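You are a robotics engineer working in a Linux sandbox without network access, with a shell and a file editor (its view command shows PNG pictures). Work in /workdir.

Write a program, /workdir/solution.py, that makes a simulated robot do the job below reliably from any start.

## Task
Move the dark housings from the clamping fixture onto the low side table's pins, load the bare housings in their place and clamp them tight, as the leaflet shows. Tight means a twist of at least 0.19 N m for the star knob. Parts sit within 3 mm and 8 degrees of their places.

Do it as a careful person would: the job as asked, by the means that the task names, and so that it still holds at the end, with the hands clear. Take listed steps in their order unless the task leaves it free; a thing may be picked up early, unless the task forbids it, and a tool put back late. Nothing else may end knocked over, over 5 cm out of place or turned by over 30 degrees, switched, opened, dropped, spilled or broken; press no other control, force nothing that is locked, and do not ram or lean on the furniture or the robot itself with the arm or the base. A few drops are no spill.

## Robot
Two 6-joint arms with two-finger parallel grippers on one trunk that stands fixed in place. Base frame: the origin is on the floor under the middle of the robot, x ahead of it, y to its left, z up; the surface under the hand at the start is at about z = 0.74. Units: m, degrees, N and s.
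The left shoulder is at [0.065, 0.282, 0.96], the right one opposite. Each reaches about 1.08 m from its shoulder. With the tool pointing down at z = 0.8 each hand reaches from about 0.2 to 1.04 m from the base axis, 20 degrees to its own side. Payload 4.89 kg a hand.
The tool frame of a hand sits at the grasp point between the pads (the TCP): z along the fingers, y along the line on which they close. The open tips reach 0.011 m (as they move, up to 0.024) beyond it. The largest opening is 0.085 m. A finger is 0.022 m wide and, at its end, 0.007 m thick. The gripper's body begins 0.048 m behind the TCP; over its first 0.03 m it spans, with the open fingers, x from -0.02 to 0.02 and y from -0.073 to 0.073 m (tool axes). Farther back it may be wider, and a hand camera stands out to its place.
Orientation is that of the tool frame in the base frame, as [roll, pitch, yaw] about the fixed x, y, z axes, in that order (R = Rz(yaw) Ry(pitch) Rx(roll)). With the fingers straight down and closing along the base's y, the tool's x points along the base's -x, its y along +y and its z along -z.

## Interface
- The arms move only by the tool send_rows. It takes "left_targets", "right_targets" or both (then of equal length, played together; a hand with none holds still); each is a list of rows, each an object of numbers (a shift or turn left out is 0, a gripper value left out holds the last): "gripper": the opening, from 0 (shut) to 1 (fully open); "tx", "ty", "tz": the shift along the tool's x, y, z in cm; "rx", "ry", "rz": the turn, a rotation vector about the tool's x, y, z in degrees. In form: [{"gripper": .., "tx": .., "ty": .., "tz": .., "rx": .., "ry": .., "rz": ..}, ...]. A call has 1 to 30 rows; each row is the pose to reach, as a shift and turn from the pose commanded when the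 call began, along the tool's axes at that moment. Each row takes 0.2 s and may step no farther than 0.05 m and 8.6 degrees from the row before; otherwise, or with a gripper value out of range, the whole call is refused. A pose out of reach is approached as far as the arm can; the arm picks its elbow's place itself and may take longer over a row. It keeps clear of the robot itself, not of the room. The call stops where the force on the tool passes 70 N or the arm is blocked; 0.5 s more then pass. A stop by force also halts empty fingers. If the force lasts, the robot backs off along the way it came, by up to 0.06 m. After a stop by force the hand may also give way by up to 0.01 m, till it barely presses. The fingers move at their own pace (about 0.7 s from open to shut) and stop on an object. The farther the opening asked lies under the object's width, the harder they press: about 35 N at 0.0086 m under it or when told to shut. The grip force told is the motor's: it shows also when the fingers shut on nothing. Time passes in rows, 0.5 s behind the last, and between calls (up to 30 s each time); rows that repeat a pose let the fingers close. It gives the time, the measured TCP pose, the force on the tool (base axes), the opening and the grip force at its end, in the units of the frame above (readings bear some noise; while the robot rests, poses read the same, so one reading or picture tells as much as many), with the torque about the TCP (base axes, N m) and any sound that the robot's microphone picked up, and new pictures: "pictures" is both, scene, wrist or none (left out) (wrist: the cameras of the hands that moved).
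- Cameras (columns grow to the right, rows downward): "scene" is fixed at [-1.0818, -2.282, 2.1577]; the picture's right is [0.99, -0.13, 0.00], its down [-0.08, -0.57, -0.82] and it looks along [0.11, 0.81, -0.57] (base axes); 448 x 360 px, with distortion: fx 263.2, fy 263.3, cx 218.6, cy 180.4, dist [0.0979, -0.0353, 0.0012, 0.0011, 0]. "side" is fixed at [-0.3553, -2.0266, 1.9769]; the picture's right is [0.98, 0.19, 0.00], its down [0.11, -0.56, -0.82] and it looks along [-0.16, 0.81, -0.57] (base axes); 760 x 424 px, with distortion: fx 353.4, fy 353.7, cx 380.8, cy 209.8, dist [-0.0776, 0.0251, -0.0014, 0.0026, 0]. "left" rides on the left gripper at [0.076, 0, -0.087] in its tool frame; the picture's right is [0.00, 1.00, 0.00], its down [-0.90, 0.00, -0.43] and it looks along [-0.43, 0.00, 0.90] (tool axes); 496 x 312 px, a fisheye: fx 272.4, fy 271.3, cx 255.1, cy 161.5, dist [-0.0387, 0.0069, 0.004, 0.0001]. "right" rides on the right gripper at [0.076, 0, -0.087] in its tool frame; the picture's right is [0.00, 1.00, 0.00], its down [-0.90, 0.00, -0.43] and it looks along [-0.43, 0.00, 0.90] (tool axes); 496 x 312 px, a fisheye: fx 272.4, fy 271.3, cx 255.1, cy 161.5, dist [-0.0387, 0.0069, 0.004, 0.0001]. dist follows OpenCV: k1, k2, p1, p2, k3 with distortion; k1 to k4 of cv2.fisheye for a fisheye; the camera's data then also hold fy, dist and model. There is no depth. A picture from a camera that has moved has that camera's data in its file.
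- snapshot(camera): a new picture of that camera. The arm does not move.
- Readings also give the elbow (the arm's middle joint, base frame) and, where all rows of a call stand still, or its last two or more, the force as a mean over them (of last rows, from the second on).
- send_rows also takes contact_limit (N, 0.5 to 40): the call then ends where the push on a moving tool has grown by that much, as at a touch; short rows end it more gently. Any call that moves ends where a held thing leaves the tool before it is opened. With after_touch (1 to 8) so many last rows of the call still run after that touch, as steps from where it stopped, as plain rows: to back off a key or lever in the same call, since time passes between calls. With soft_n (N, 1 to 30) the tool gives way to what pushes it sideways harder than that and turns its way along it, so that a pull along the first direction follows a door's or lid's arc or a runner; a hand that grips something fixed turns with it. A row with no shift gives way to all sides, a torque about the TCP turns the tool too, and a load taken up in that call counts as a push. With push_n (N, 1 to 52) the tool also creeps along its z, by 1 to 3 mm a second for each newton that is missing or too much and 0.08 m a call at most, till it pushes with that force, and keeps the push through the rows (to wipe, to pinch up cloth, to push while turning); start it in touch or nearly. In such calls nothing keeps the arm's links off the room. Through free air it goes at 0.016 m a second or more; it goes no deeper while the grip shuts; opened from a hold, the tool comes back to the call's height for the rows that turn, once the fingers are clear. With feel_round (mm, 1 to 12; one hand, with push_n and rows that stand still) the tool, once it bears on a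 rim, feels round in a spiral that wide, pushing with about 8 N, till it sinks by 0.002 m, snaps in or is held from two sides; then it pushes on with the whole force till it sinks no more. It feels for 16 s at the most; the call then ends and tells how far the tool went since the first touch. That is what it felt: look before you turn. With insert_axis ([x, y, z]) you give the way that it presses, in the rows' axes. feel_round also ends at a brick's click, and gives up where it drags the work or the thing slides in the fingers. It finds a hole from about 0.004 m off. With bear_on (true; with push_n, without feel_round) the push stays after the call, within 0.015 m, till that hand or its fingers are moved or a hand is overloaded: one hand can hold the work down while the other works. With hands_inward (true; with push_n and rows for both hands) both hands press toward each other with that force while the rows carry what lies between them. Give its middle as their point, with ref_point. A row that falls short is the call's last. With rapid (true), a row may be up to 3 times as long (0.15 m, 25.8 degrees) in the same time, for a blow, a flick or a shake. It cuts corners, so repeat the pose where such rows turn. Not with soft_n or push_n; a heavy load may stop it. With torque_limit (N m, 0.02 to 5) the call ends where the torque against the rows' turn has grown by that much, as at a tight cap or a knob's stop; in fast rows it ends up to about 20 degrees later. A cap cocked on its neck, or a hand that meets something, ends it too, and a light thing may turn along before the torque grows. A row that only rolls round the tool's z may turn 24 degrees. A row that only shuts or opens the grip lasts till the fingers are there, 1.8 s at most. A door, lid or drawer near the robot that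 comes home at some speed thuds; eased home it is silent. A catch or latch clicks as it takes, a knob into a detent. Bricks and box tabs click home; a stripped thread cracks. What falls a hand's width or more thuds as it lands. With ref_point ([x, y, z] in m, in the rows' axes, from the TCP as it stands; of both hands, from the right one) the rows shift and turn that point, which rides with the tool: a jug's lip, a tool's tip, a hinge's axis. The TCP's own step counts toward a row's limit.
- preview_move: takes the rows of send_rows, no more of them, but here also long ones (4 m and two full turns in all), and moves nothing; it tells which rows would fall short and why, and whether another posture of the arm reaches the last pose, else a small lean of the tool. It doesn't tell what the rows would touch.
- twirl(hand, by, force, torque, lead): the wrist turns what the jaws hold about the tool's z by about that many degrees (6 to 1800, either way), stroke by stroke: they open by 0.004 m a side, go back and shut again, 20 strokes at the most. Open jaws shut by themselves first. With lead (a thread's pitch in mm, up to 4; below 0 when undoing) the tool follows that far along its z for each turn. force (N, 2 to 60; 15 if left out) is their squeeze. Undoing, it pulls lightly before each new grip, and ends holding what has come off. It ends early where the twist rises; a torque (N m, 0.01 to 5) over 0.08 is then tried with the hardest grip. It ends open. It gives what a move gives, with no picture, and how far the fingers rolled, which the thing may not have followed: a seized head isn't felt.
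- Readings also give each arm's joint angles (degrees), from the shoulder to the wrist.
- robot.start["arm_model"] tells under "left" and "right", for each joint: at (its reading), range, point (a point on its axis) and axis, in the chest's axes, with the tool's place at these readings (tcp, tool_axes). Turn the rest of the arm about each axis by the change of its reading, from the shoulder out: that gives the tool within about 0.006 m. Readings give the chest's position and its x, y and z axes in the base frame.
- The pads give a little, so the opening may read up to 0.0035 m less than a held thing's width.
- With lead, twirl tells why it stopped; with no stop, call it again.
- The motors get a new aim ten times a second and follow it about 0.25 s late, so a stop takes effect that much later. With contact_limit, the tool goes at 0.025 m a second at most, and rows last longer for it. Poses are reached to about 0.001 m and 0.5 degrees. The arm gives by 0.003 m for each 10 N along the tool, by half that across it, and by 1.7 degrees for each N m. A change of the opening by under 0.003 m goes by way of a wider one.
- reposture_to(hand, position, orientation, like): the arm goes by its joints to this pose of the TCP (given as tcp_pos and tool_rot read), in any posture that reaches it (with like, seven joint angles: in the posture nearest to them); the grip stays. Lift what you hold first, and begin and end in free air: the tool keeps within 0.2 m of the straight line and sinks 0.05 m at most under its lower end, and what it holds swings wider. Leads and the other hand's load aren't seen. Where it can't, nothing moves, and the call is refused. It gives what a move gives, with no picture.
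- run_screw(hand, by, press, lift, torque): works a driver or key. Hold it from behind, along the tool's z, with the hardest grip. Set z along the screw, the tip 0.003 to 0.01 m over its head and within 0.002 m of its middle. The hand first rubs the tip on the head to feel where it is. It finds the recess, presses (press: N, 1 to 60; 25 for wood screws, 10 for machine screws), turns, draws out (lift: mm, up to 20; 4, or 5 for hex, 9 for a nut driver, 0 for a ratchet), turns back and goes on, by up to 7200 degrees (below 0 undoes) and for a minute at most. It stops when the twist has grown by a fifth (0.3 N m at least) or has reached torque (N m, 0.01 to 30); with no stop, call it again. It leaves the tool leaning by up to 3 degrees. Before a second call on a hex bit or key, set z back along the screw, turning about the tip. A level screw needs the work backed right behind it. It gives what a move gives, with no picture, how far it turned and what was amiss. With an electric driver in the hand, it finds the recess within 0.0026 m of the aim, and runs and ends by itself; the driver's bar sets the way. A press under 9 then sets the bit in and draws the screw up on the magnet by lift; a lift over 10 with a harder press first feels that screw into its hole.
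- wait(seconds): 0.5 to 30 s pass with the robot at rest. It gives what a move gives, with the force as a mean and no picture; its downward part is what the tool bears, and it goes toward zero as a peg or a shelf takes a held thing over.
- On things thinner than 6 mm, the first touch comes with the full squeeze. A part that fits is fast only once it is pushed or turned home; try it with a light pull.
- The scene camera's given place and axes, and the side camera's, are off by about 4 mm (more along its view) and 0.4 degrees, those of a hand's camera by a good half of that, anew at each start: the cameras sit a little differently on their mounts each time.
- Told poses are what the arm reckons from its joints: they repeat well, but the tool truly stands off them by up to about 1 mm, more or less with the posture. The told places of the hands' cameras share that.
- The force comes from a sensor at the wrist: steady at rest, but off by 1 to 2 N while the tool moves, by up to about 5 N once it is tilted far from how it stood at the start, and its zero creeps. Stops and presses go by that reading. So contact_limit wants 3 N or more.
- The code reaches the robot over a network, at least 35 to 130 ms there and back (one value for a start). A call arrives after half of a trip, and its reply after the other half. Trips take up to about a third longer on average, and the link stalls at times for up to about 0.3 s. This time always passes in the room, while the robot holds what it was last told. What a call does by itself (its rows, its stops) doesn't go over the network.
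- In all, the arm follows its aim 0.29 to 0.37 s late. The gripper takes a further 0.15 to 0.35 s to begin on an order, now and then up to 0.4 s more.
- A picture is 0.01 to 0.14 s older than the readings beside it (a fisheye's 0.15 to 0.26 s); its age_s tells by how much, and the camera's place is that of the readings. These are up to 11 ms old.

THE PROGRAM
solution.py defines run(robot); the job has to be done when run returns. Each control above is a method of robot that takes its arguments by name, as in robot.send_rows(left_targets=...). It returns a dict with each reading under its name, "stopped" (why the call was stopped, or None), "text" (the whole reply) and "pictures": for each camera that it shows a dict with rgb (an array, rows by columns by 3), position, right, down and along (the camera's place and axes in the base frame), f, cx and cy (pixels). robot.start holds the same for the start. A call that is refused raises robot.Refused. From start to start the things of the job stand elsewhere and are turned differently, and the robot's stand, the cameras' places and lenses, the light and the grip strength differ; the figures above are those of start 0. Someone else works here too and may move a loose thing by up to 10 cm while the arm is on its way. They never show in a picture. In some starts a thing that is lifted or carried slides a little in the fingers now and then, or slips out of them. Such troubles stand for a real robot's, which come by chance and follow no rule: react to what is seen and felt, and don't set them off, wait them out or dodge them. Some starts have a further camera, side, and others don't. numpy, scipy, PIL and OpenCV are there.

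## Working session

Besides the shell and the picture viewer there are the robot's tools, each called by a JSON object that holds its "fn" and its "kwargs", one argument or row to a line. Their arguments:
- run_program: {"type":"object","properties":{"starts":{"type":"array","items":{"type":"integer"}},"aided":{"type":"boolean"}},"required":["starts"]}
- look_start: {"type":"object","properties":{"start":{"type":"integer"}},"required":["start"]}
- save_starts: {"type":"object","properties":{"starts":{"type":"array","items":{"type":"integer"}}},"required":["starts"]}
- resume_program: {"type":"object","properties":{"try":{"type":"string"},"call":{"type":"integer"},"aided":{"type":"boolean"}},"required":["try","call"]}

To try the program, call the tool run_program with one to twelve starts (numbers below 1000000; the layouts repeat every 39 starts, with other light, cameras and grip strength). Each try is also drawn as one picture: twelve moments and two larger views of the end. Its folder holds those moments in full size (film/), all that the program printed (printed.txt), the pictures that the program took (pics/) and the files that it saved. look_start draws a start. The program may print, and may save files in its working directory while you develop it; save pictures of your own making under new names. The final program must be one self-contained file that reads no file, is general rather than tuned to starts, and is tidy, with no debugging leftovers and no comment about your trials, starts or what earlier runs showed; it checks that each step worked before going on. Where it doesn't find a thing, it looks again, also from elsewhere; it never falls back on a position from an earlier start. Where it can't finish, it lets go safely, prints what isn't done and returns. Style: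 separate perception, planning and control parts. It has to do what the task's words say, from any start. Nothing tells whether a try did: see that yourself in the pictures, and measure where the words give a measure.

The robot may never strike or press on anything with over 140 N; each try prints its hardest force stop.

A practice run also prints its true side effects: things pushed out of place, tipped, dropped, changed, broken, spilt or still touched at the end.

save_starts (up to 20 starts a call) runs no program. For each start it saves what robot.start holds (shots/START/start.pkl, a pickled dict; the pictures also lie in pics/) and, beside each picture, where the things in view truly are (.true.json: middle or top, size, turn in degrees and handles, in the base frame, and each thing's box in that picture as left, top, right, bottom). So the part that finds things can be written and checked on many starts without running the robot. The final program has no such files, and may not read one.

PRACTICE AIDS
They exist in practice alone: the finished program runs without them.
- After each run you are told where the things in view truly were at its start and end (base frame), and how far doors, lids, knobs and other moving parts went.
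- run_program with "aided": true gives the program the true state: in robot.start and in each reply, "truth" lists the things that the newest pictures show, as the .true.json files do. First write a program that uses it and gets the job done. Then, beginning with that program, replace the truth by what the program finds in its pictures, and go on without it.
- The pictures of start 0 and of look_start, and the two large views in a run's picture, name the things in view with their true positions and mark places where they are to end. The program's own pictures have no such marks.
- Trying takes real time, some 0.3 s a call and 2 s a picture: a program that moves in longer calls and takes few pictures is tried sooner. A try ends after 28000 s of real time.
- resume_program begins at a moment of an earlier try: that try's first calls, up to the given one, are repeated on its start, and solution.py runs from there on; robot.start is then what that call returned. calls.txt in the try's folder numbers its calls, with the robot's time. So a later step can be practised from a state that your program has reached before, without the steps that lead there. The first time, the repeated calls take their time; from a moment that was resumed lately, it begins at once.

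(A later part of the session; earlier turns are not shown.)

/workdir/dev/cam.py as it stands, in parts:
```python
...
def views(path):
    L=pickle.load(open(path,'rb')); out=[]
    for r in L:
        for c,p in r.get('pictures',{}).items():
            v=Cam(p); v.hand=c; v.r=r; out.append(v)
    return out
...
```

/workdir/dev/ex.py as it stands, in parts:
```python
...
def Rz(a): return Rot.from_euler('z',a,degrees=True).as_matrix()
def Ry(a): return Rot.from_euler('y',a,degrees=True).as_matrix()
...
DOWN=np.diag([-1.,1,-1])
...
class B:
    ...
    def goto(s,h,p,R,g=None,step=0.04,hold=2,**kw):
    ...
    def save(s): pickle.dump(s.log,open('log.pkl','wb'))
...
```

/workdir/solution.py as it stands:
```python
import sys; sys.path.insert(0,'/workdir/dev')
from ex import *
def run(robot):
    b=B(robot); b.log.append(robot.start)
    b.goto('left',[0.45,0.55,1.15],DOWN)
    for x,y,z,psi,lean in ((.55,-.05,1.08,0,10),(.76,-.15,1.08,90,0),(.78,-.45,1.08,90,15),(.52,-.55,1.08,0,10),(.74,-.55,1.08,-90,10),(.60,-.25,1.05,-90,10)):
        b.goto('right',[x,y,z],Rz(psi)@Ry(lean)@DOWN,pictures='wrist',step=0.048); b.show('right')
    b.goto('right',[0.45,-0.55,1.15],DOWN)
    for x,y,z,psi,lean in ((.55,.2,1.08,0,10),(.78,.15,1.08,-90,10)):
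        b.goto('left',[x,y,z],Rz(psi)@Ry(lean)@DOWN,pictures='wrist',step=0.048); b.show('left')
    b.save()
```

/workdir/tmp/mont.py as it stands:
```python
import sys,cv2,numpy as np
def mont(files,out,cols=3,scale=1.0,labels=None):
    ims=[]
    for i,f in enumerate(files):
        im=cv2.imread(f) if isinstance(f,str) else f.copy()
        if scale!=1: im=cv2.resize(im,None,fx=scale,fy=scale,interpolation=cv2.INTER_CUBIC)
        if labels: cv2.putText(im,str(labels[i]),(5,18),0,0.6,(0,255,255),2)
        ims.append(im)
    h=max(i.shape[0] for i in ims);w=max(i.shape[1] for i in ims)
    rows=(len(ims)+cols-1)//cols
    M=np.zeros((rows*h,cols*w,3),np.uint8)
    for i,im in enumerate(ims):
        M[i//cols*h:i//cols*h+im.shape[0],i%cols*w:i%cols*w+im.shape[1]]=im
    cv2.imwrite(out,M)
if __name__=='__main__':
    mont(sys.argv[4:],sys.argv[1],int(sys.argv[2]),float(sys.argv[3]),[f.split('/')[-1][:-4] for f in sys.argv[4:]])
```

{"fn": "run_program", "kwargs": {
  "starts": [5,22,24,4],
  "aided": true
}}

```text
start 5: the program ran to its end; ended at 31 s after 10 calls; force stops 0; side effects: none; picture: runs/012_start5/film.png
truly, at the start (base frame, m): small bare housing middle [0.774, -0.015, 0.782], turned 65.0 degrees; small dark housing middle [0.725, -0.206, 0.766], turned -94.0 degrees; small bare housing middle [0.648, 0.051, 0.782], turned -180.0 degrees; small dark housing middle [0.58, -0.169, 0.796], turned 109.0 degrees; small bare housing middle [0.627, -0.035, 0.782], turned -6.0 degrees; small dark housing middle [0.45, -0.166, 0.789], turned -68.0 degrees; small bare housing middle [0.481, -0.022, 0.782], turned -46.0 degrees; small dark housing middle [0.451, -0.418, 0.782], turned 100.0 degrees; clamp spider middle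 [0.551, 0.253, 0.75], turned 119.0 degrees; star knob middle [0.731, -0.711, 0.75], turned 172.0 degrees
truly, at the end (base frame, m): small bare housing middle [0.774, -0.015, 0.782], turned 65.0 degrees; small dark housing middle [0.725, -0.206, 0.766], turned -94.0 degrees; small bare housing middle [0.648, 0.051, 0.782], turned -180.0 degrees; small dark housing middle [0.58, -0.169, 0.796], turned 109.0 degrees; small bare housing middle [0.627, -0.035, 0.782], turned -6.0 degrees; small dark housing middle [0.45, -0.166, 0.789], turned -68.0 degrees; small bare housing middle [0.481, -0.022, 0.782], turned -46.0 degrees; small dark housing middle [0.451, -0.418, 0.782], turned 100.0 degrees; clamp spider middle [0.551, 0.253, 0.75], turned 119.0 degrees; star knob middle [0.731, -0.711, 0.75], turned 172.0 degrees
5.3 [0.55, -0.0497, 1.0793] [180.0, -10.1, -179.9] F [-0.9, -0.1, 0.0] [-0.38, 0.58, 0.15] T [0.03, -0.14, -0.01] w 0.0851 0.0 None
8.9 [0.7599, -0.1512, 1.0812] [-179.8, 0.1, -90.3] F [-1.1, -0.3, -0.1] [-0.37, -0.1, -0.08] T [0.03, -0.14, 0.01] w 0.0851 0.0 None
11.4 [0.7807, -0.4496, 1.0799] [179.6, -15.0, -89.8] F [-0.8, 1.0, 1.0] [-0.25, 0.15, 0.61] T [-0.13, -0.1, 0.0] w 0.0851 0.0 None
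14.9 [0.5203, -0.5501, 1.079] [-179.9, -9.8, -180.0] F [-0.5, -0.1, -0.3] [-0.45, 0.04, -0.39] T [0.0, -0.06, 0.01] w 0.0851 0.0 None
18.5 [0.7398, -0.5503, 1.0806] [-179.9, -9.9, 90.2] F [-0.7, -0.8, -1.0] [-0.25, -0.49, -0.41] T [0.13, -0.09, 0.01] w 0.0851 0.1 None
21.0 [0.6003, -0.2492, 1.0499] [179.6, -10.2, 89.8] F [-0.6, -0.2, -0.6] [-0.61, 0.25, -0.6] T [0.05, -0.07, 0.01] w 0.0851 0.0 None
27.3 [0.5495, 0.1993, 1.0802] [179.9, -10.1, 180.0] F [1.0, -0.2, 0.1] [0.82, -0.81, 0.8] T [0.03, 0.14, 0.01] w 0.0851 0.0 None
30.8 [0.7796, 0.1502, 1.08] [-180.0, -10.1, 90.1] F [0.4, 1.0, -0.6] [0.84, 0.88, 0.63] T [-0.15, 0.05, 0.01] w 0.0851 0.1 None

start 22: the program ran to its end; ended at 32 s after 10 calls; force stops 0; side effects: none; picture: runs/012_start22/film.png
truly, at the start (base frame, m): small bare housing middle [0.433, -0.188, 0.782], turned 149.0 degrees; small dark housing middle [0.708, -0.174, 0.788], turned 151.0 degrees; small bare housing middle [0.784, -0.039, 0.782], turned 15.0 degrees; small dark housing middle [0.451, -0.476, 0.782], turned 94.0 degrees; small bare housing middle [0.569, -0.099, 0.782], turned 49.0 degrees; small dark housing middle [0.737, -0.368, 0.766], turned 93.0 degrees; small bare housing middle [0.741, 0.128, 0.782], turned 88.0 degrees; small dark housing middle [0.418, -0.308, 0.766], turned 89.0 degrees; clamp spider middle [0.563, 0.156, 0.75], turned 104.0 degrees; star knob middle [0.737, -0.485, 0.75], turned 87.0 degrees
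truly, at the end (base frame, m): small bare housing middle [0.433, -0.188, 0.782], turned 149.0 degrees; small dark housing middle [0.708, -0.174, 0.788], turned 151.0 degrees; small bare housing middle [0.784, -0.039, 0.782], turned 15.0 degrees; small dark housing middle [0.451, -0.476, 0.782], turned 94.0 degrees; small bare housing middle [0.569, -0.099, 0.782], turned 49.0 degrees; small dark housing middle [0.737, -0.368, 0.766], turned 93.0 degrees; small bare housing middle [0.741, 0.128, 0.782], turned 88.0 degrees; small dark housing middle [0.418, -0.308, 0.766], turned 89.0 degrees; clamp spider middle [0.563, 0.156, 0.75], turned 104.0 degrees; star knob middle [0.737, -0.485, 0.75], turned 87.0 degrees
5.6 [0.5497, -0.0494, 1.0794] [-180.0, -10.1, -179.9] F [0.3, 0.0, -0.1] [0.46, 0.9, 0.07] T [-0.01, 0.05, 0.0] w 0.0851 0.1 None
9.2 [0.7602, -0.151, 1.0807] [-179.8, 0.0, -89.9] F [-0.5, 0.2, 0.0] [-0.13, 0.01, -0.02] T [-0.05, -0.06, 0.0] w 0.0851 0.1 None
11.8 [0.7789, -0.4502, 1.0797] [179.9, -15.2, -90.1] F [0.0, 0.9, 0.6] [-0.09, -0.1, 0.73] T [-0.1, 0.0, -0.01] w 0.0851 0.0 None
15.4 [0.5197, -0.5492, 1.0801] [179.7, -10.1, 180.0] F [0.6, 0.3, -0.5] [0.14, 0.11, -0.46] T [-0.04, 0.11, 0.01] w 0.0851 0.0 None
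19.0 [0.7401, -0.5499, 1.0803] [179.7, -9.7, 90.2] F [-0.7, -0.7, -0.3] [-0.27, -0.85, -0.24] T [0.11, -0.08, -0.01] w 0.0851 0.2 None
21.6 [0.6008, -0.25, 1.0518] [-180.0, -10.2, 90.1] F [-0.4, -0.5, -0.7] [-0.68, -0.04, -0.54] T [0.08, -0.05, 0.0] w 0.0851 0.1 None
28.1 [0.5497, 0.1998, 1.0804] [-179.8, -10.1, 179.9] F [-0.2, -0.3, -0.5] [0.26, -1.26, -0.09] T [0.05, -0.01, -0.03] w 0.0851 0.0 None
31.7 [0.7805, 0.1506, 1.0794] [-179.8, -10.2, 90.1] F [-0.7, 0.3, -0.2] [-0.46, -0.12, -0.05] T [-0.03, -0.09, -0.02] w 0.0851 0.1 None

start 24: the program ran to its end; ended at 32 s after 10 calls; force stops 0; side effects: none; picture: runs/012_start24/film.png
truly, at the start (base frame, m): small bare housing middle [0.625, -0.073, 0.782], turned -31.0 degrees; small dark housing middle [0.73, -0.302, 0.782], turned -69.0 degrees; small bare housing middle [0.865, 0.008, 0.782], turned -108.0 degrees; small dark housing middle [0.566, -0.341, 0.796], turned 77.0 degrees; small bare housing middle [0.442, -0.096, 0.782], turned -179.0 degrees; small dark housing middle [0.42, -0.269, 0.766], turned -55.0 degrees; small bare housing middle [0.548, 0.031, 0.782], turned -13.0 degrees; small dark housing middle [0.419, -0.391, 0.766], turned -49.0 degrees; clamp spider middle [0.729, 0.089, 0.75], turned -68.0 degrees; star knob middle [0.626, -0.73, 0.75], turned -100.0 degrees; leaflet middle [0.912, -0.303, 0.873], turned -88.0 degrees
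truly, at the end (base frame, m): small bare housing middle [0.625, -0.073, 0.782], turned -31.0 degrees; small dark housing middle [0.73, -0.302, 0.782], turned -69.0 degrees; small bare housing middle [0.865, 0.008, 0.782], turned -108.0 degrees; small dark housing middle [0.566, -0.341, 0.796], turned 77.0 degrees; small bare housing middle [0.442, -0.096, 0.782], turned -179.0 degrees; small dark housing middle [0.42, -0.269, 0.766], turned -55.0 degrees; small bare housing middle [0.548, 0.031, 0.782], turned -13.0 degrees; small dark housing middle [0.419, -0.391, 0.766], turned -49.0 degrees; clamp spider middle [0.729, 0.089, 0.75], turned -68.0 degrees; star knob middle [0.626, -0.73, 0.75], turned -100.0 degrees
5.7 [0.5501, -0.0498, 1.0796] [-179.9, -9.9, 179.9] F [0.6, -1.4, 0.8] [0.24, -0.31, 0.62] T [0.19, 0.06, -0.02] w 0.0853 0.0 None
9.3 [0.7604, -0.1502, 1.0796] [179.9, 0.1, -89.9] F [0.1, 0.2, 1.2] [0.54, -0.11, 0.94] T [-0.03, 0.03, 0.02] w 0.0853 0.1 None
11.9 [0.7793, -0.4503, 1.08] [-179.8, -15.1, -90.0] F [-0.3, -0.6, 0.6] [0.18, -1.13, 0.52] T [0.12, -0.03, 0.01] w 0.0853 0.1 None
15.4 [0.5203, -0.5485, 1.0807] [179.7, -10.4, -179.9] F [0.6, -0.5, -0.2] [0.09, -0.76, 0.05] T [0.09, 0.09, 0.0] w 0.0853 0.0 None
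19.0 [0.74, -0.5512, 1.0811] [179.7, -9.9, 90.0] F [0.5, 0.7, 1.1] [0.25, 0.61, 0.74] T [-0.13, 0.06, 0.03] w 0.0853 0.0 None
21.6 [0.6001, -0.2502, 1.0493] [-179.8, -10.0, 89.9] F [0.9, 0.1, 0.5] [0.76, 0.62, 0.39] T [-0.01, 0.13, 0.04] w 0.0853 0.1 None
27.9 [0.5496, 0.1997, 1.0801] [-179.9, -10.0, 179.9] F [-0.2, 0.3, 0.7] [0.62, -0.84, 0.64] T [-0.04, -0.04, 0.03] w 0.0853 0.0 None
31.5 [0.7804, 0.1505, 1.0795] [-179.8, -10.1, 90.0] F [0.0, -0.4, -0.5] [0.37, -0.52, 0.39] T [0.08, 0.0, 0.03] w 0.0853 0.1 None

start 4: the program ran to its end; ended at 31 s after 10 calls; force stops 0; side effects: none; picture: runs/012_start4/film.png
truly, at the start (base frame, m): small bare housing middle [0.873, -0.032, 0.782], turned -59.0 degrees; small dark housing middle [0.855, -0.185, 0.782], turned -56.0 degrees; small bare housing middle [0.995, 0.02, 0.782], turned -57.0 degrees; small dark housing middle [0.638, -0.237, 0.796], turned 95.0 degrees; small bare housing middle [0.735, -0.095, 0.782], turned 174.0 degrees; small dark housing middle [0.626, 0.057, 0.782], turned 14.0 degrees; small bare housing middle [0.612, -0.063, 0.782], turned -169.0 degrees; small dark housing middle [0.9, -0.409, 0.782], turned 47.0 degrees; clamp spider middle [0.809, 0.211, 0.75], turned -30.0 degrees; star knob middle [0.775, -0.75, 0.75], turned -72.0 degrees
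truly, at the end (base frame, m): small bare housing middle [0.873, -0.032, 0.782], turned -59.0 degrees; small dark housing middle [0.855, -0.185, 0.782], turned -56.0 degrees; small bare housing middle [0.995, 0.02, 0.782], turned -57.0 degrees; small dark housing middle [0.638, -0.237, 0.796], turned 95.0 degrees; small bare housing middle [0.735, -0.095, 0.782], turned 174.0 degrees; small dark housing middle [0.626, 0.057, 0.782], turned 14.0 degrees; small bare housing middle [0.612, -0.063, 0.782], turned -169.0 degrees; small dark housing middle [0.9, -0.409, 0.782], turned 47.0 degrees; clamp spider middle [0.809, 0.211, 0.75], turned -30.0 degrees; star knob middle [0.775, -0.75, 0.75], turned -72.0 degrees
5.3 [0.55, -0.0499, 1.0798] [-179.8, -10.0, 179.9] F [-0.1, 0.2, -0.2] [-0.08, 0.49, -0.31] T [-0.02, -0.02, 0.0] w 0.0852 0.0 None
8.8 [0.7599, -0.1501, 1.0798] [-180.0, 0.2, -90.2] F [0.2, -0.6, 0.1] [0.42, -0.25, -0.05] T [0.07, 0.03, 0.0] w 0.0852 0.0 None
11.3 [0.7811, -0.4505, 1.0807] [179.9, -15.0, -89.7] F [0.4, 0.7, -0.7] [0.39, -0.38, -0.42] T [-0.12, 0.04, -0.03] w 0.0852 0.0 None
14.9 [0.5204, -0.5489, 1.079] [180.0, -9.8, 179.8] F [0.2, 0.2, -0.2] [-0.05, -0.12, -0.17] T [-0.02, 0.04, 0.01] w 0.0852 0.0 None
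18.5 [0.7399, -0.5496, 1.0794] [-179.9, -10.0, 90.2] F [0.1, 0.1, 0.0] [0.23, -0.06, 0.2] T [-0.01, 0.01, 0.0] w 0.0852 0.2 None
21.0 [0.6004, -0.25, 1.0505] [-179.9, -10.0, 90.2] F [-0.2, 0.1, -0.1] [-0.19, 0.56, 0.15] T [-0.02, -0.02, 0.0] w 0.0852 0.1 None
27.3 [0.5497, 0.1999, 1.0796] [179.8, -10.1, 180.0] F [-0.6, 0.0, 0.2] [-0.25, -0.6, 0.37] T [0.0, -0.07, -0.01] w 0.0852 0.0 None
30.9 [0.78, 0.1502, 1.0803] [179.7, -10.0, 89.9] F [-0.5, -0.4, 0.3] [-0.07, -0.28, 0.32] T [0.05, -0.04, -0.03] w 0.0852 0.1 None
```

```bash
cd /workdir; ls -l --time-style=full-iso runs/01[2-9]*/{solution.py,log.pkl,film.png} | awk '{print $7,$9}'; python3 - <<'E'
import sys,glob,cv2,pickle; sys.path.insert(0,'tmp')
from mont import mont
L=pickle.load(open(glob.glob('runs/*_start22/log.pkl')[0],'rb'))
ims=[]
for r in L[1:]:
    for c,p in r.get('pictures',{}).items(): ims.append(cv2.rotate(p['rgb'][...,::-1].copy(),cv2.ROTATE_180))
mont(ims,'tmp/a.png',3,1.0,range(9))
E
```

```text
00:00:00.000000000 runs/012_start22/film.png
19:02:19.034959885 runs/012_start22/log.pkl
19:01:22.002128928 runs/012_start22/solution.py
00:00:00.000000000 runs/012_start24/film.png
19:02:27.986959483 runs/012_start24/log.pkl
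19:01:27.389481490 runs/012_start24/solution.py
00:00:00.000000000 runs/012_start4/film.png
19:02:23.370959690 runs/012_start4/log.pkl
19:01:25.093858769 runs/012_start4/solution.py
00:00:00.000000000 runs/012_start5/film.png
19:02:20.878959802 runs/012_start5/log.pkl
19:01:23.784819173 runs/012_start5/solution.py
```

View /workdir/tmp/a.png

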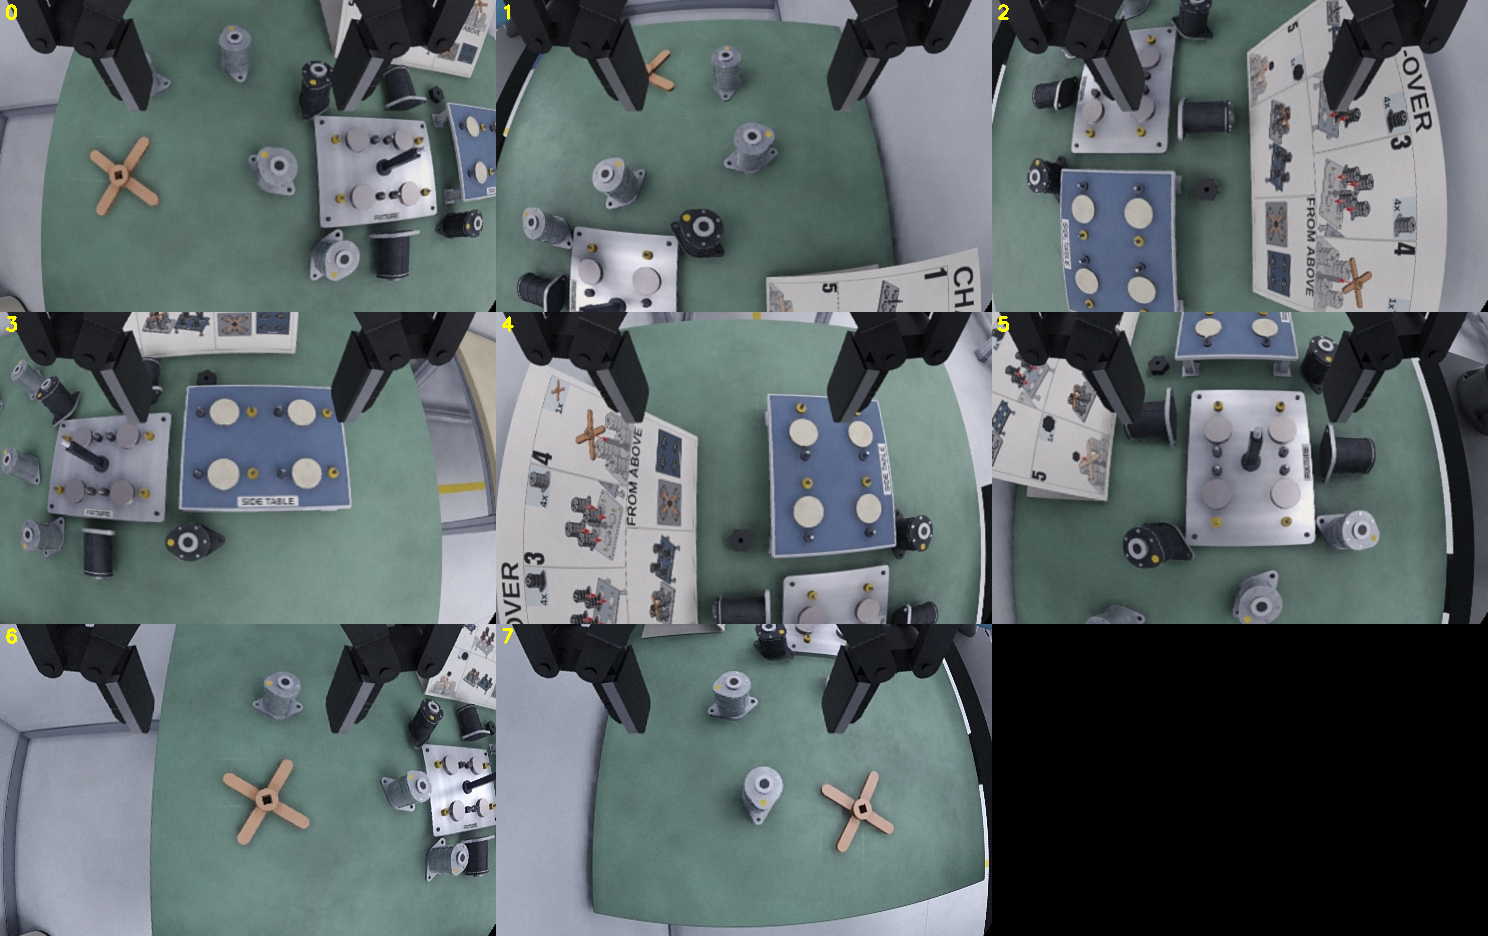

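```bash
cd /workdir; ls; echo ----; cat dev/cam.py; echo ----; cat dev/ex.py; echo ----; cat solution.py; echo; cat tmp/mont.py; ls runs dev tmp
```

```text
dev
pics
runs
shots
solution.py
start0
tmp
----
import numpy as np, cv2, pickle
from scipy.spatial.transform import Rotation as Rot
class Cam:
    def __init__(s,p,dx=None):
        s.rgb=p['rgb']; s.pos=np.array(p['position'],float)
        R=np.array([p['right'],p['down'],p['along']],float).T
        u,_,vt=np.linalg.svd(R); s.R=u@vt
        s.f=np.array([p['f'],p['fy']]); s.c=np.array([p['cx'],p['cy']]); s.k=np.array(p['dist'])
        s.pos0,s.R0=s.pos,s.R
        if dx is not None: s.set(dx)
    def set(s,dx):
        s.pos=s.pos0+s.R0@dx[:3]; s.R=s.R0@Rot.from_rotvec(dx[3:6]).as_matrix()
    def proj(s,P):
        q=(np.asarray(P)-s.pos)@s.R
        r=np.hypot(q[...,0],q[...,1])+1e-12; t=np.arctan2(r,q[...,2]); t2=t*t; k=s.k
        d=t*(1+t2*(k[0]+t2*(k[1]+t2*(k[2]+t2*k[3]))))
        return q[...,:2]*(d/r)[...,None]*s.f+s.c
    def ray(s,uv):
        m=(np.asarray(uv,float)-s.c)/s.f; d=np.linalg.norm(m,axis=-1)+1e-12; t=d.copy(); k=s.k
        for _ in range(8):
            t2=t*t; t=d/(1+t2*(k[0]+t2*(k[1]+t2*(k[2]+t2*k[3]))))
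        return np.concatenate([m*(np.sin(t)/d)[...,None],np.cos(t)[...,None]],-1)@s.R.T
    def hit(s,uv,z):
        r=s.ray(uv); return s.pos+r*((z-s.pos[2])/r[...,2])[...,None]
    def plane(s,o,ex,ey,w,h,res):
        a=(np.arange(int(w/res))+.5)*res-w/2; b=(np.arange(int(h/res))+.5)*res-h/2
        P=np.array(o)+a[None,:,None]*np.array(ex)+b[:,None,None]*np.array(ey)
        uv=s.proj(P).astype(np.float32)
        return cv2.remap(s.rgb,uv[...,0],uv[...,1],cv2.INTER_CUBIC)
def views(path):
    L=pickle.load(open(path,'rb')); out=[]
    for r in L:
        for c,p in r.get('pictures',{}).items():
            v=Cam(p); v.hand=c; v.r=r; out.append(v)
    return out
def grid(im,res,step=0.005):
    im=im[...,::-1].copy(); h,w=im.shape[:2]; o=im.copy()
    for i in range(-60,61):
        x=int(round(w/2+i*step/res)); y=int(round(h/2+i*step/res)); c=(0,0,255) if i==0 else ((255,255,0) if i%2==0 else (255,128,0))
        cv2.line(o,(x,0),(x,h),c,1); cv2.line(o,(0,y),(w,y),c,1)
    im=cv2.addWeighted(im,.8,o,.2,0)
    for i in range(-60,61,2):
        x=int(round(w/2+i*step/res)); y=int(round(h/2+i*step/res))
        cv2.putText(im,str(int(round(i*step*1000))),(x-8,h-4),0,.35,(0,255,255),1); cv2.putText(im,str(int(round(-i*step*1000))),(2,y+3),0,.35,(0,255,255),1)
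    return im
----
import numpy as np, os, sys, pickle
from scipy.spatial.transform import Rotation as Rot
def pose(r,h): return np.array(r[h+'_tcp_pos']), Rot.from_euler('xyz',r[h+'_tool_rot'],degrees=True).as_matrix()
def Rz(a): return Rot.from_euler('z',a,degrees=True).as_matrix()
def Ry(a): return Rot.from_euler('y',a,degrees=True).as_matrix()
def Rx(a): return Rot.from_euler('x',a,degrees=True).as_matrix()
DOWN=np.diag([-1.,1,-1])
CAM=np.array([0.076,0,-0.087]); AL=np.array([-0.43,0,0.903])
class B:
    def __init__(s,robot): s.robot=robot; s.r=robot.start; s.log=[]
    def goto(s,h,p,R,g=None,step=0.04,hold=2,**kw):
        p0,R0=pose(s.r,h)
        d=R0.T@(np.array(p)-p0); w=Rot.from_matrix(R0.T@R).as_rotvec(degrees=True)
        n=int(max(np.linalg.norm(d)/step,np.linalg.norm(w)/8))+1
        rows=[]
        for i in range(1,n+1):
            f=i/n
            row=dict(zip(['tx','ty','tz','rx','ry','rz'],map(float,list(d*f*100)+list(w*f))))
            if g is not None: row['gripper']=g
            rows.append(row)
        rows+=[rows[-1]]*hold
        s.r=s.robot.send_rows(**{h+'_targets':rows[:30]},**kw)
        s.log.append(s.r)
        if s.r['stopped']: print('STOPPED',s.r['stopped'])
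        return s.r
    def view(s,h,target,dist,R):
        p=np.array(target)-R@AL*dist-R@CAM
        r=s.goto(h,p,R,pictures='wrist'); print(np.round(p,3),r[h+'_tcp_pos'],r[h+'_tool_rot'],r[h+'_joint angles']); return r
    def save(s): pickle.dump(s.log,open('log.pkl','wb'))
    def show(s,h): 
        r=s.r; print(r['t'],r[h+'_tcp_pos'],r[h+'_tool_rot'],'F',r[h+'_wrist_force'],r.get(h+'_mean force'),'T',r[h+'_wrist_torque'],'w',r[h+'_gripper_width'],r[h+'_finger_force'],r['stopped'])
----
import sys; sys.path.insert(0,'/workdir/dev')
from ex import *
def run(robot):
    b=B(robot); b.log.append(robot.start)
    b.goto('left',[0.45,0.55,1.15],DOWN)
    for x,y,z,psi,lean in ((.55,-.05,1.08,0,10),(.76,-.15,1.08,90,0),(.78,-.45,1.08,90,15),(.52,-.55,1.08,0,10),(.74,-.55,1.08,-90,10),(.60,-.25,1.05,-90,10)):
        b.goto('right',[x,y,z],Rz(psi)@Ry(lean)@DOWN,pictures='wrist',step=0.048); b.show('right')
    b.goto('right',[0.45,-0.55,1.15],DOWN)
    for x,y,z,psi,lean in ((.55,.2,1.08,0,10),(.78,.15,1.08,-90,10)):
        b.goto('left',[x,y,z],Rz(psi)@Ry(lean)@DOWN,pictures='wrist',step=0.048); b.show('left')
    b.save()

import sys,cv2,numpy as np
def mont(files,out,cols=3,scale=1.0,labels=None):
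    ims=[]
    for i,f in enumerate(files):
        im=cv2.imread(f) if isinstance(f,str) else f.copy()
        if scale!=1: im=cv2.resize(im,None,fx=scale,fy=scale,interpolation=cv2.INTER_CUBIC)
        if labels: cv2.putText(im,str(labels[i]),(5,18),0,0.6,(0,255,255),2)
        ims.append(im)
    h=max(i.shape[0] for i in ims);w=max(i.shape[1] for i in ims)
    rows=(len(ims)+cols-1)//cols
    M=np.zeros((rows*h,cols*w,3),np.uint8)
    for i,im in enumerate(ims):
        M[i//cols*h:i//cols*h+im.shape[0],i%cols*w:i%cols*w+im.shape[1]]=im
    cv2.imwrite(out,M)
if __name__=='__main__':
    mont(sys.argv[4:],sys.argv[1],int(sys.argv[2]),float(sys.argv[3]),[f.split('/')[-1][:-4] for f in sys.argv[4:]])
dev:
__pycache__
cam.py
ex.py

runs:
003_start5
004_start1
005_start0
006_start0
007_start0
008_start0
009_start0
010_start0
011_start0
012_start22
012_start24
012_start4
012_start5

tmp:
a.png
b.png
c.png
he0.npy
m0.png
m1.png
m1.py
m2.png
m2.py
m3.png
m3.py
m4.py
m5.py
mont.py
summ.py
summ2.py
```

```bash
cd /workdir; ls runs/012_start22 runs/012_start22/pics; python3 - <<'E'
import sys; sys.path+=['dev','tmp']
from cam import *; from mont import mont
for s in (22,24):
    V=[v for v in views(f'runs/012_start{s}/log.pkl') if v.hand in('left','right')]
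    mont([v.rgb[...,::-1] for v in V],f'tmp/s{s}.png',3,1.0,list(range(len(V))))
import json
print(json.dumps(json.load(open('shots/22/pics/000_scene.true.json')))[:3000])
E
```

```text
runs/012_start22:
calls.txt
film
film.png
log.pkl
pics
printed.txt
solution.py

runs/012_start22/pics:
000_left.json
000_left.png
000_right.json
000_right.png
000_scene.json
000_scene.png
000_side.json
000_side.png
002_right.json
002_right.png
004_right.json
004_right.png
005_right.json
005_right.png
007_right.json
007_right.png
008_right.json
008_right.png
010_right.json
010_right.png
013_left.json
013_left.png
014_left.json
014_left.png
{"time_s": 0.0, "things": [{"name": "small bare housing", "centre": [0.433, -0.188, 0.782], "size": [0.094, 0.056, 0.084], "yaw": 149.0, "tilt": 0, "foot_top_z": [0.74, 0.824], "box": [318, 165, 328, 175]}, {"name": "small dark housing", "centre": [0.708, -0.174, 0.788], "size": [0.094, 0.056, 0.084], "yaw": 151.0, "tilt": 14, "foot_top_z": [0.735, 0.841], "box": [346, 166, 359, 176]}, {"name": "small bare housing", "centre": [0.784, -0.039, 0.782], "size": [0.094, 0.056, 0.084], "yaw": 15.0, "tilt": 0, "foot_top_z": [0.74, 0.824], "box": [352, 159, 363, 168]}, {"name": "small dark housing", "centre": [0.451, -0.476, 0.782], "size": [0.094, 0.056, 0.084], "yaw": 94.0, "tilt": 0, "foot_top_z": [0.74, 0.824], "box": [327, 185, 337, 198]}, {"name": "small bare housing", "centre": [0.569, -0.099, 0.782], "size": [0.094, 0.056, 0.084], "yaw": 49.0, "tilt": 0, "foot_top_z": [0.74, 0.824], "box": [332, 161, 340, 170]}, {"name": "small dark housing", "centre": [0.737, -0.368, 0.766], "size": [0.094, 0.056, 0.084], "yaw": 93.0, "tilt": 91, "foot_top_z": [0.718, 0.814], "box": [354, 184, 368, 190]}, {"name": "small bare housing", "centre": [0.741, 0.128, 0.782],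 "size": [0.094, 0.056, 0.084], "yaw": 88.0, "tilt": 0, "foot_top_z": [0.74, 0.824], "box": [344, 148, 353, 159]}, {"name": "small dark housing", "centre": [0.418, -0.308, 0.766], "size": [0.094, 0.056, 0.084], "yaw": 89.0, "tilt": 91, "foot_top_z": [0.718, 0.814], "box": [319, 176, 330, 182]}, {"name": "clamp spider", "centre": [0.563, 0.156, 0.75], "size": [0.12, 0.12, 0.02], "yaw": 104.0, "tilt": 0, "foot_top_z": [0.74, 0.76], "box": [322, 149, 337, 157]}, {"name": "star knob", "centre": [0.737, -0.485, 0.75], "size": [0.04, 0.034, 0.02], "yaw": 87.0, "tilt": 0, "foot_top_z": [0.74, 0.76]}]}
```

View /workdir/tmp/s22.png

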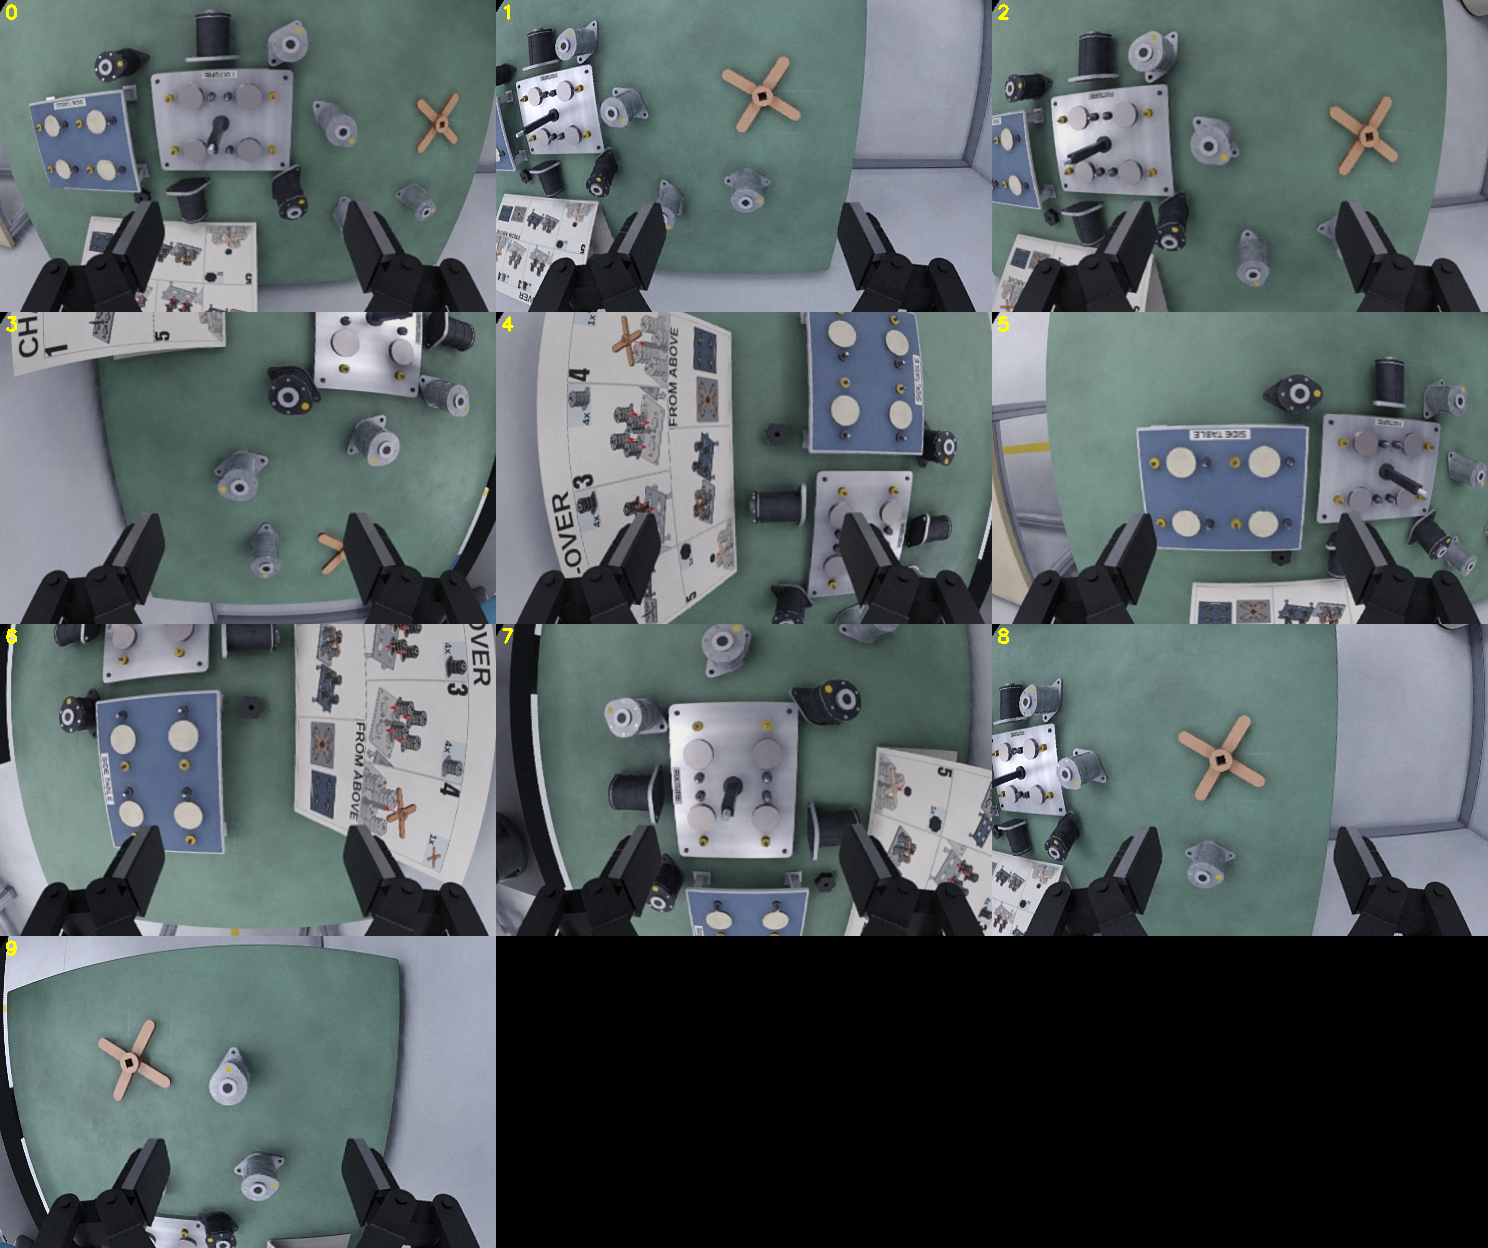

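```bash
cd /workdir; cat > solution.py <<'E'
import sys; sys.path.insert(0,'/workdir/dev')
from ex import *
def run(robot):
    b=B(robot); b.log.append(robot.start)
    b.goto('left',[0.45,0.55,1.15],DOWN)
    b.goto('right',[0.45,-0.55,1.15],DOWN)
    for x,y,z,psi,lean in ((.52,-.58,1.08,0,10),(.72,-.58,1.08,-90,10),(.58,-.28,1.08,-90,10),(.44,-.30,1.08,0,15),(.55,-.05,1.08,0,10),(.76,-.15,1.08,90,0),(.78,-.45,1.08,90,15)):
        b.goto('right',[x,y,z],Rz(psi)@Ry(lean)@DOWN,pictures='wrist',step=0.048)
    b.goto('right',[0.45,-0.55,1.15],DOWN)
    for x,y,z,psi,lean in ((.55,.22,1.08,0,10),(.76,.05,1.08,0,0),(.78,.15,1.08,-90,10)):
        b.goto('left',[x,y,z],Rz(psi)@Ry(lean)@DOWN,pictures='wrist',step=0.048)
    for r in b.log:
        for c in ('scene','side'): r.get('pictures',{}).pop(c,None)
    b.save()
E
(for i in $(seq 1 40); do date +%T; free -m | sed -n 2p; ps -eo pid,rss,pcpu,cmd --sort=-rss | head -5 | cut -c1-150; sleep 10; done > tmp/ps.log 2>&1 &) 
python3 - <<'E'
import pickle,numpy as np
s=pickle.load(open('shots/0/start.pkl','rb'))
print(s.keys()); m=s['arm_model']; print(m.keys())
for k,v in m['right'].items(): print(k,v)
p=s['pictures']['right']; print({k:v for k,v in p.items() if k!='rgb'})
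E
```

```text
dict_keys(['stopped', 'text', 't', 'left_tcp_pos', 'left_tool_rot', 'left_wrist_force', 'left_wrist_torque', 'left_gripper_width', 'left_finger_force', 'left_joint angles', 'left_elbow', 'right_tcp_pos', 'right_tool_rot', 'right_wrist_force', 'right_wrist_torque', 'right_gripper_width', 'right_finger_force', 'right_joint angles', 'right_elbow', 'chest position', 'chest axes', 'pictures', 'arm_model'])
dict_keys(['left', 'right'])
at [23.11, 0.56, 0.0, 86.21, 86.82, 90.01, 23.1]
range [[-170.0, 170.0], [-95.0, 112.0], [0.0, 0.0], [2.0, 164.0], [-66.0, 273.0], [-170.0, 170.0], [-175.0, 175.0]]
point [[0.06, -0.42, 0.0], [0.0058, -0.2931, 0.0], [0.0058, -0.2931, 0.0], [0.0611, -0.4119, 0.425], [0.4211, -0.2583, 0.447], [0.3712, -0.1415, 0.447], [0.4633, -0.1022, 0.3471]]
axis [[0.0, 0.0, 1.0], [-0.3925, 0.9198, 0.0], [0.0, 0.0, 0.0], [-0.3925, 0.9198, 0.0], [0.3925, -0.9198, 0.0], [-0.9198, -0.3925, -0.0008], [0.0008, 0.0002, -1.0]]
slides [False, False, False, False, False, False, False]
tcp [0.4634, -0.1022, 0.2051]
tool_axes [[-1.0, -0.0002, -0.0008], [-0.0002, 1.0, 0.0002], [0.0008, 0.0002, -1.0]]
{'position': array([ 0.3882, -0.1018,  1.2517]), 'right': array([-9.e-04,  1.e+00, -8.e-04]), 'down': array([0.9021, 0.0012, 0.4316]), 'along': array([ 4.316e-01, -4.000e-04, -9.021e-01]), 'f': 272.4, 'cx': 255.1, 'cy': 161.5, 'fy': 271.3, 'dist': array([-0.0387,  0.0069,  0.004 ,  0.0001]), 'model': 'fisheye', 'age_s': 0.173}
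```

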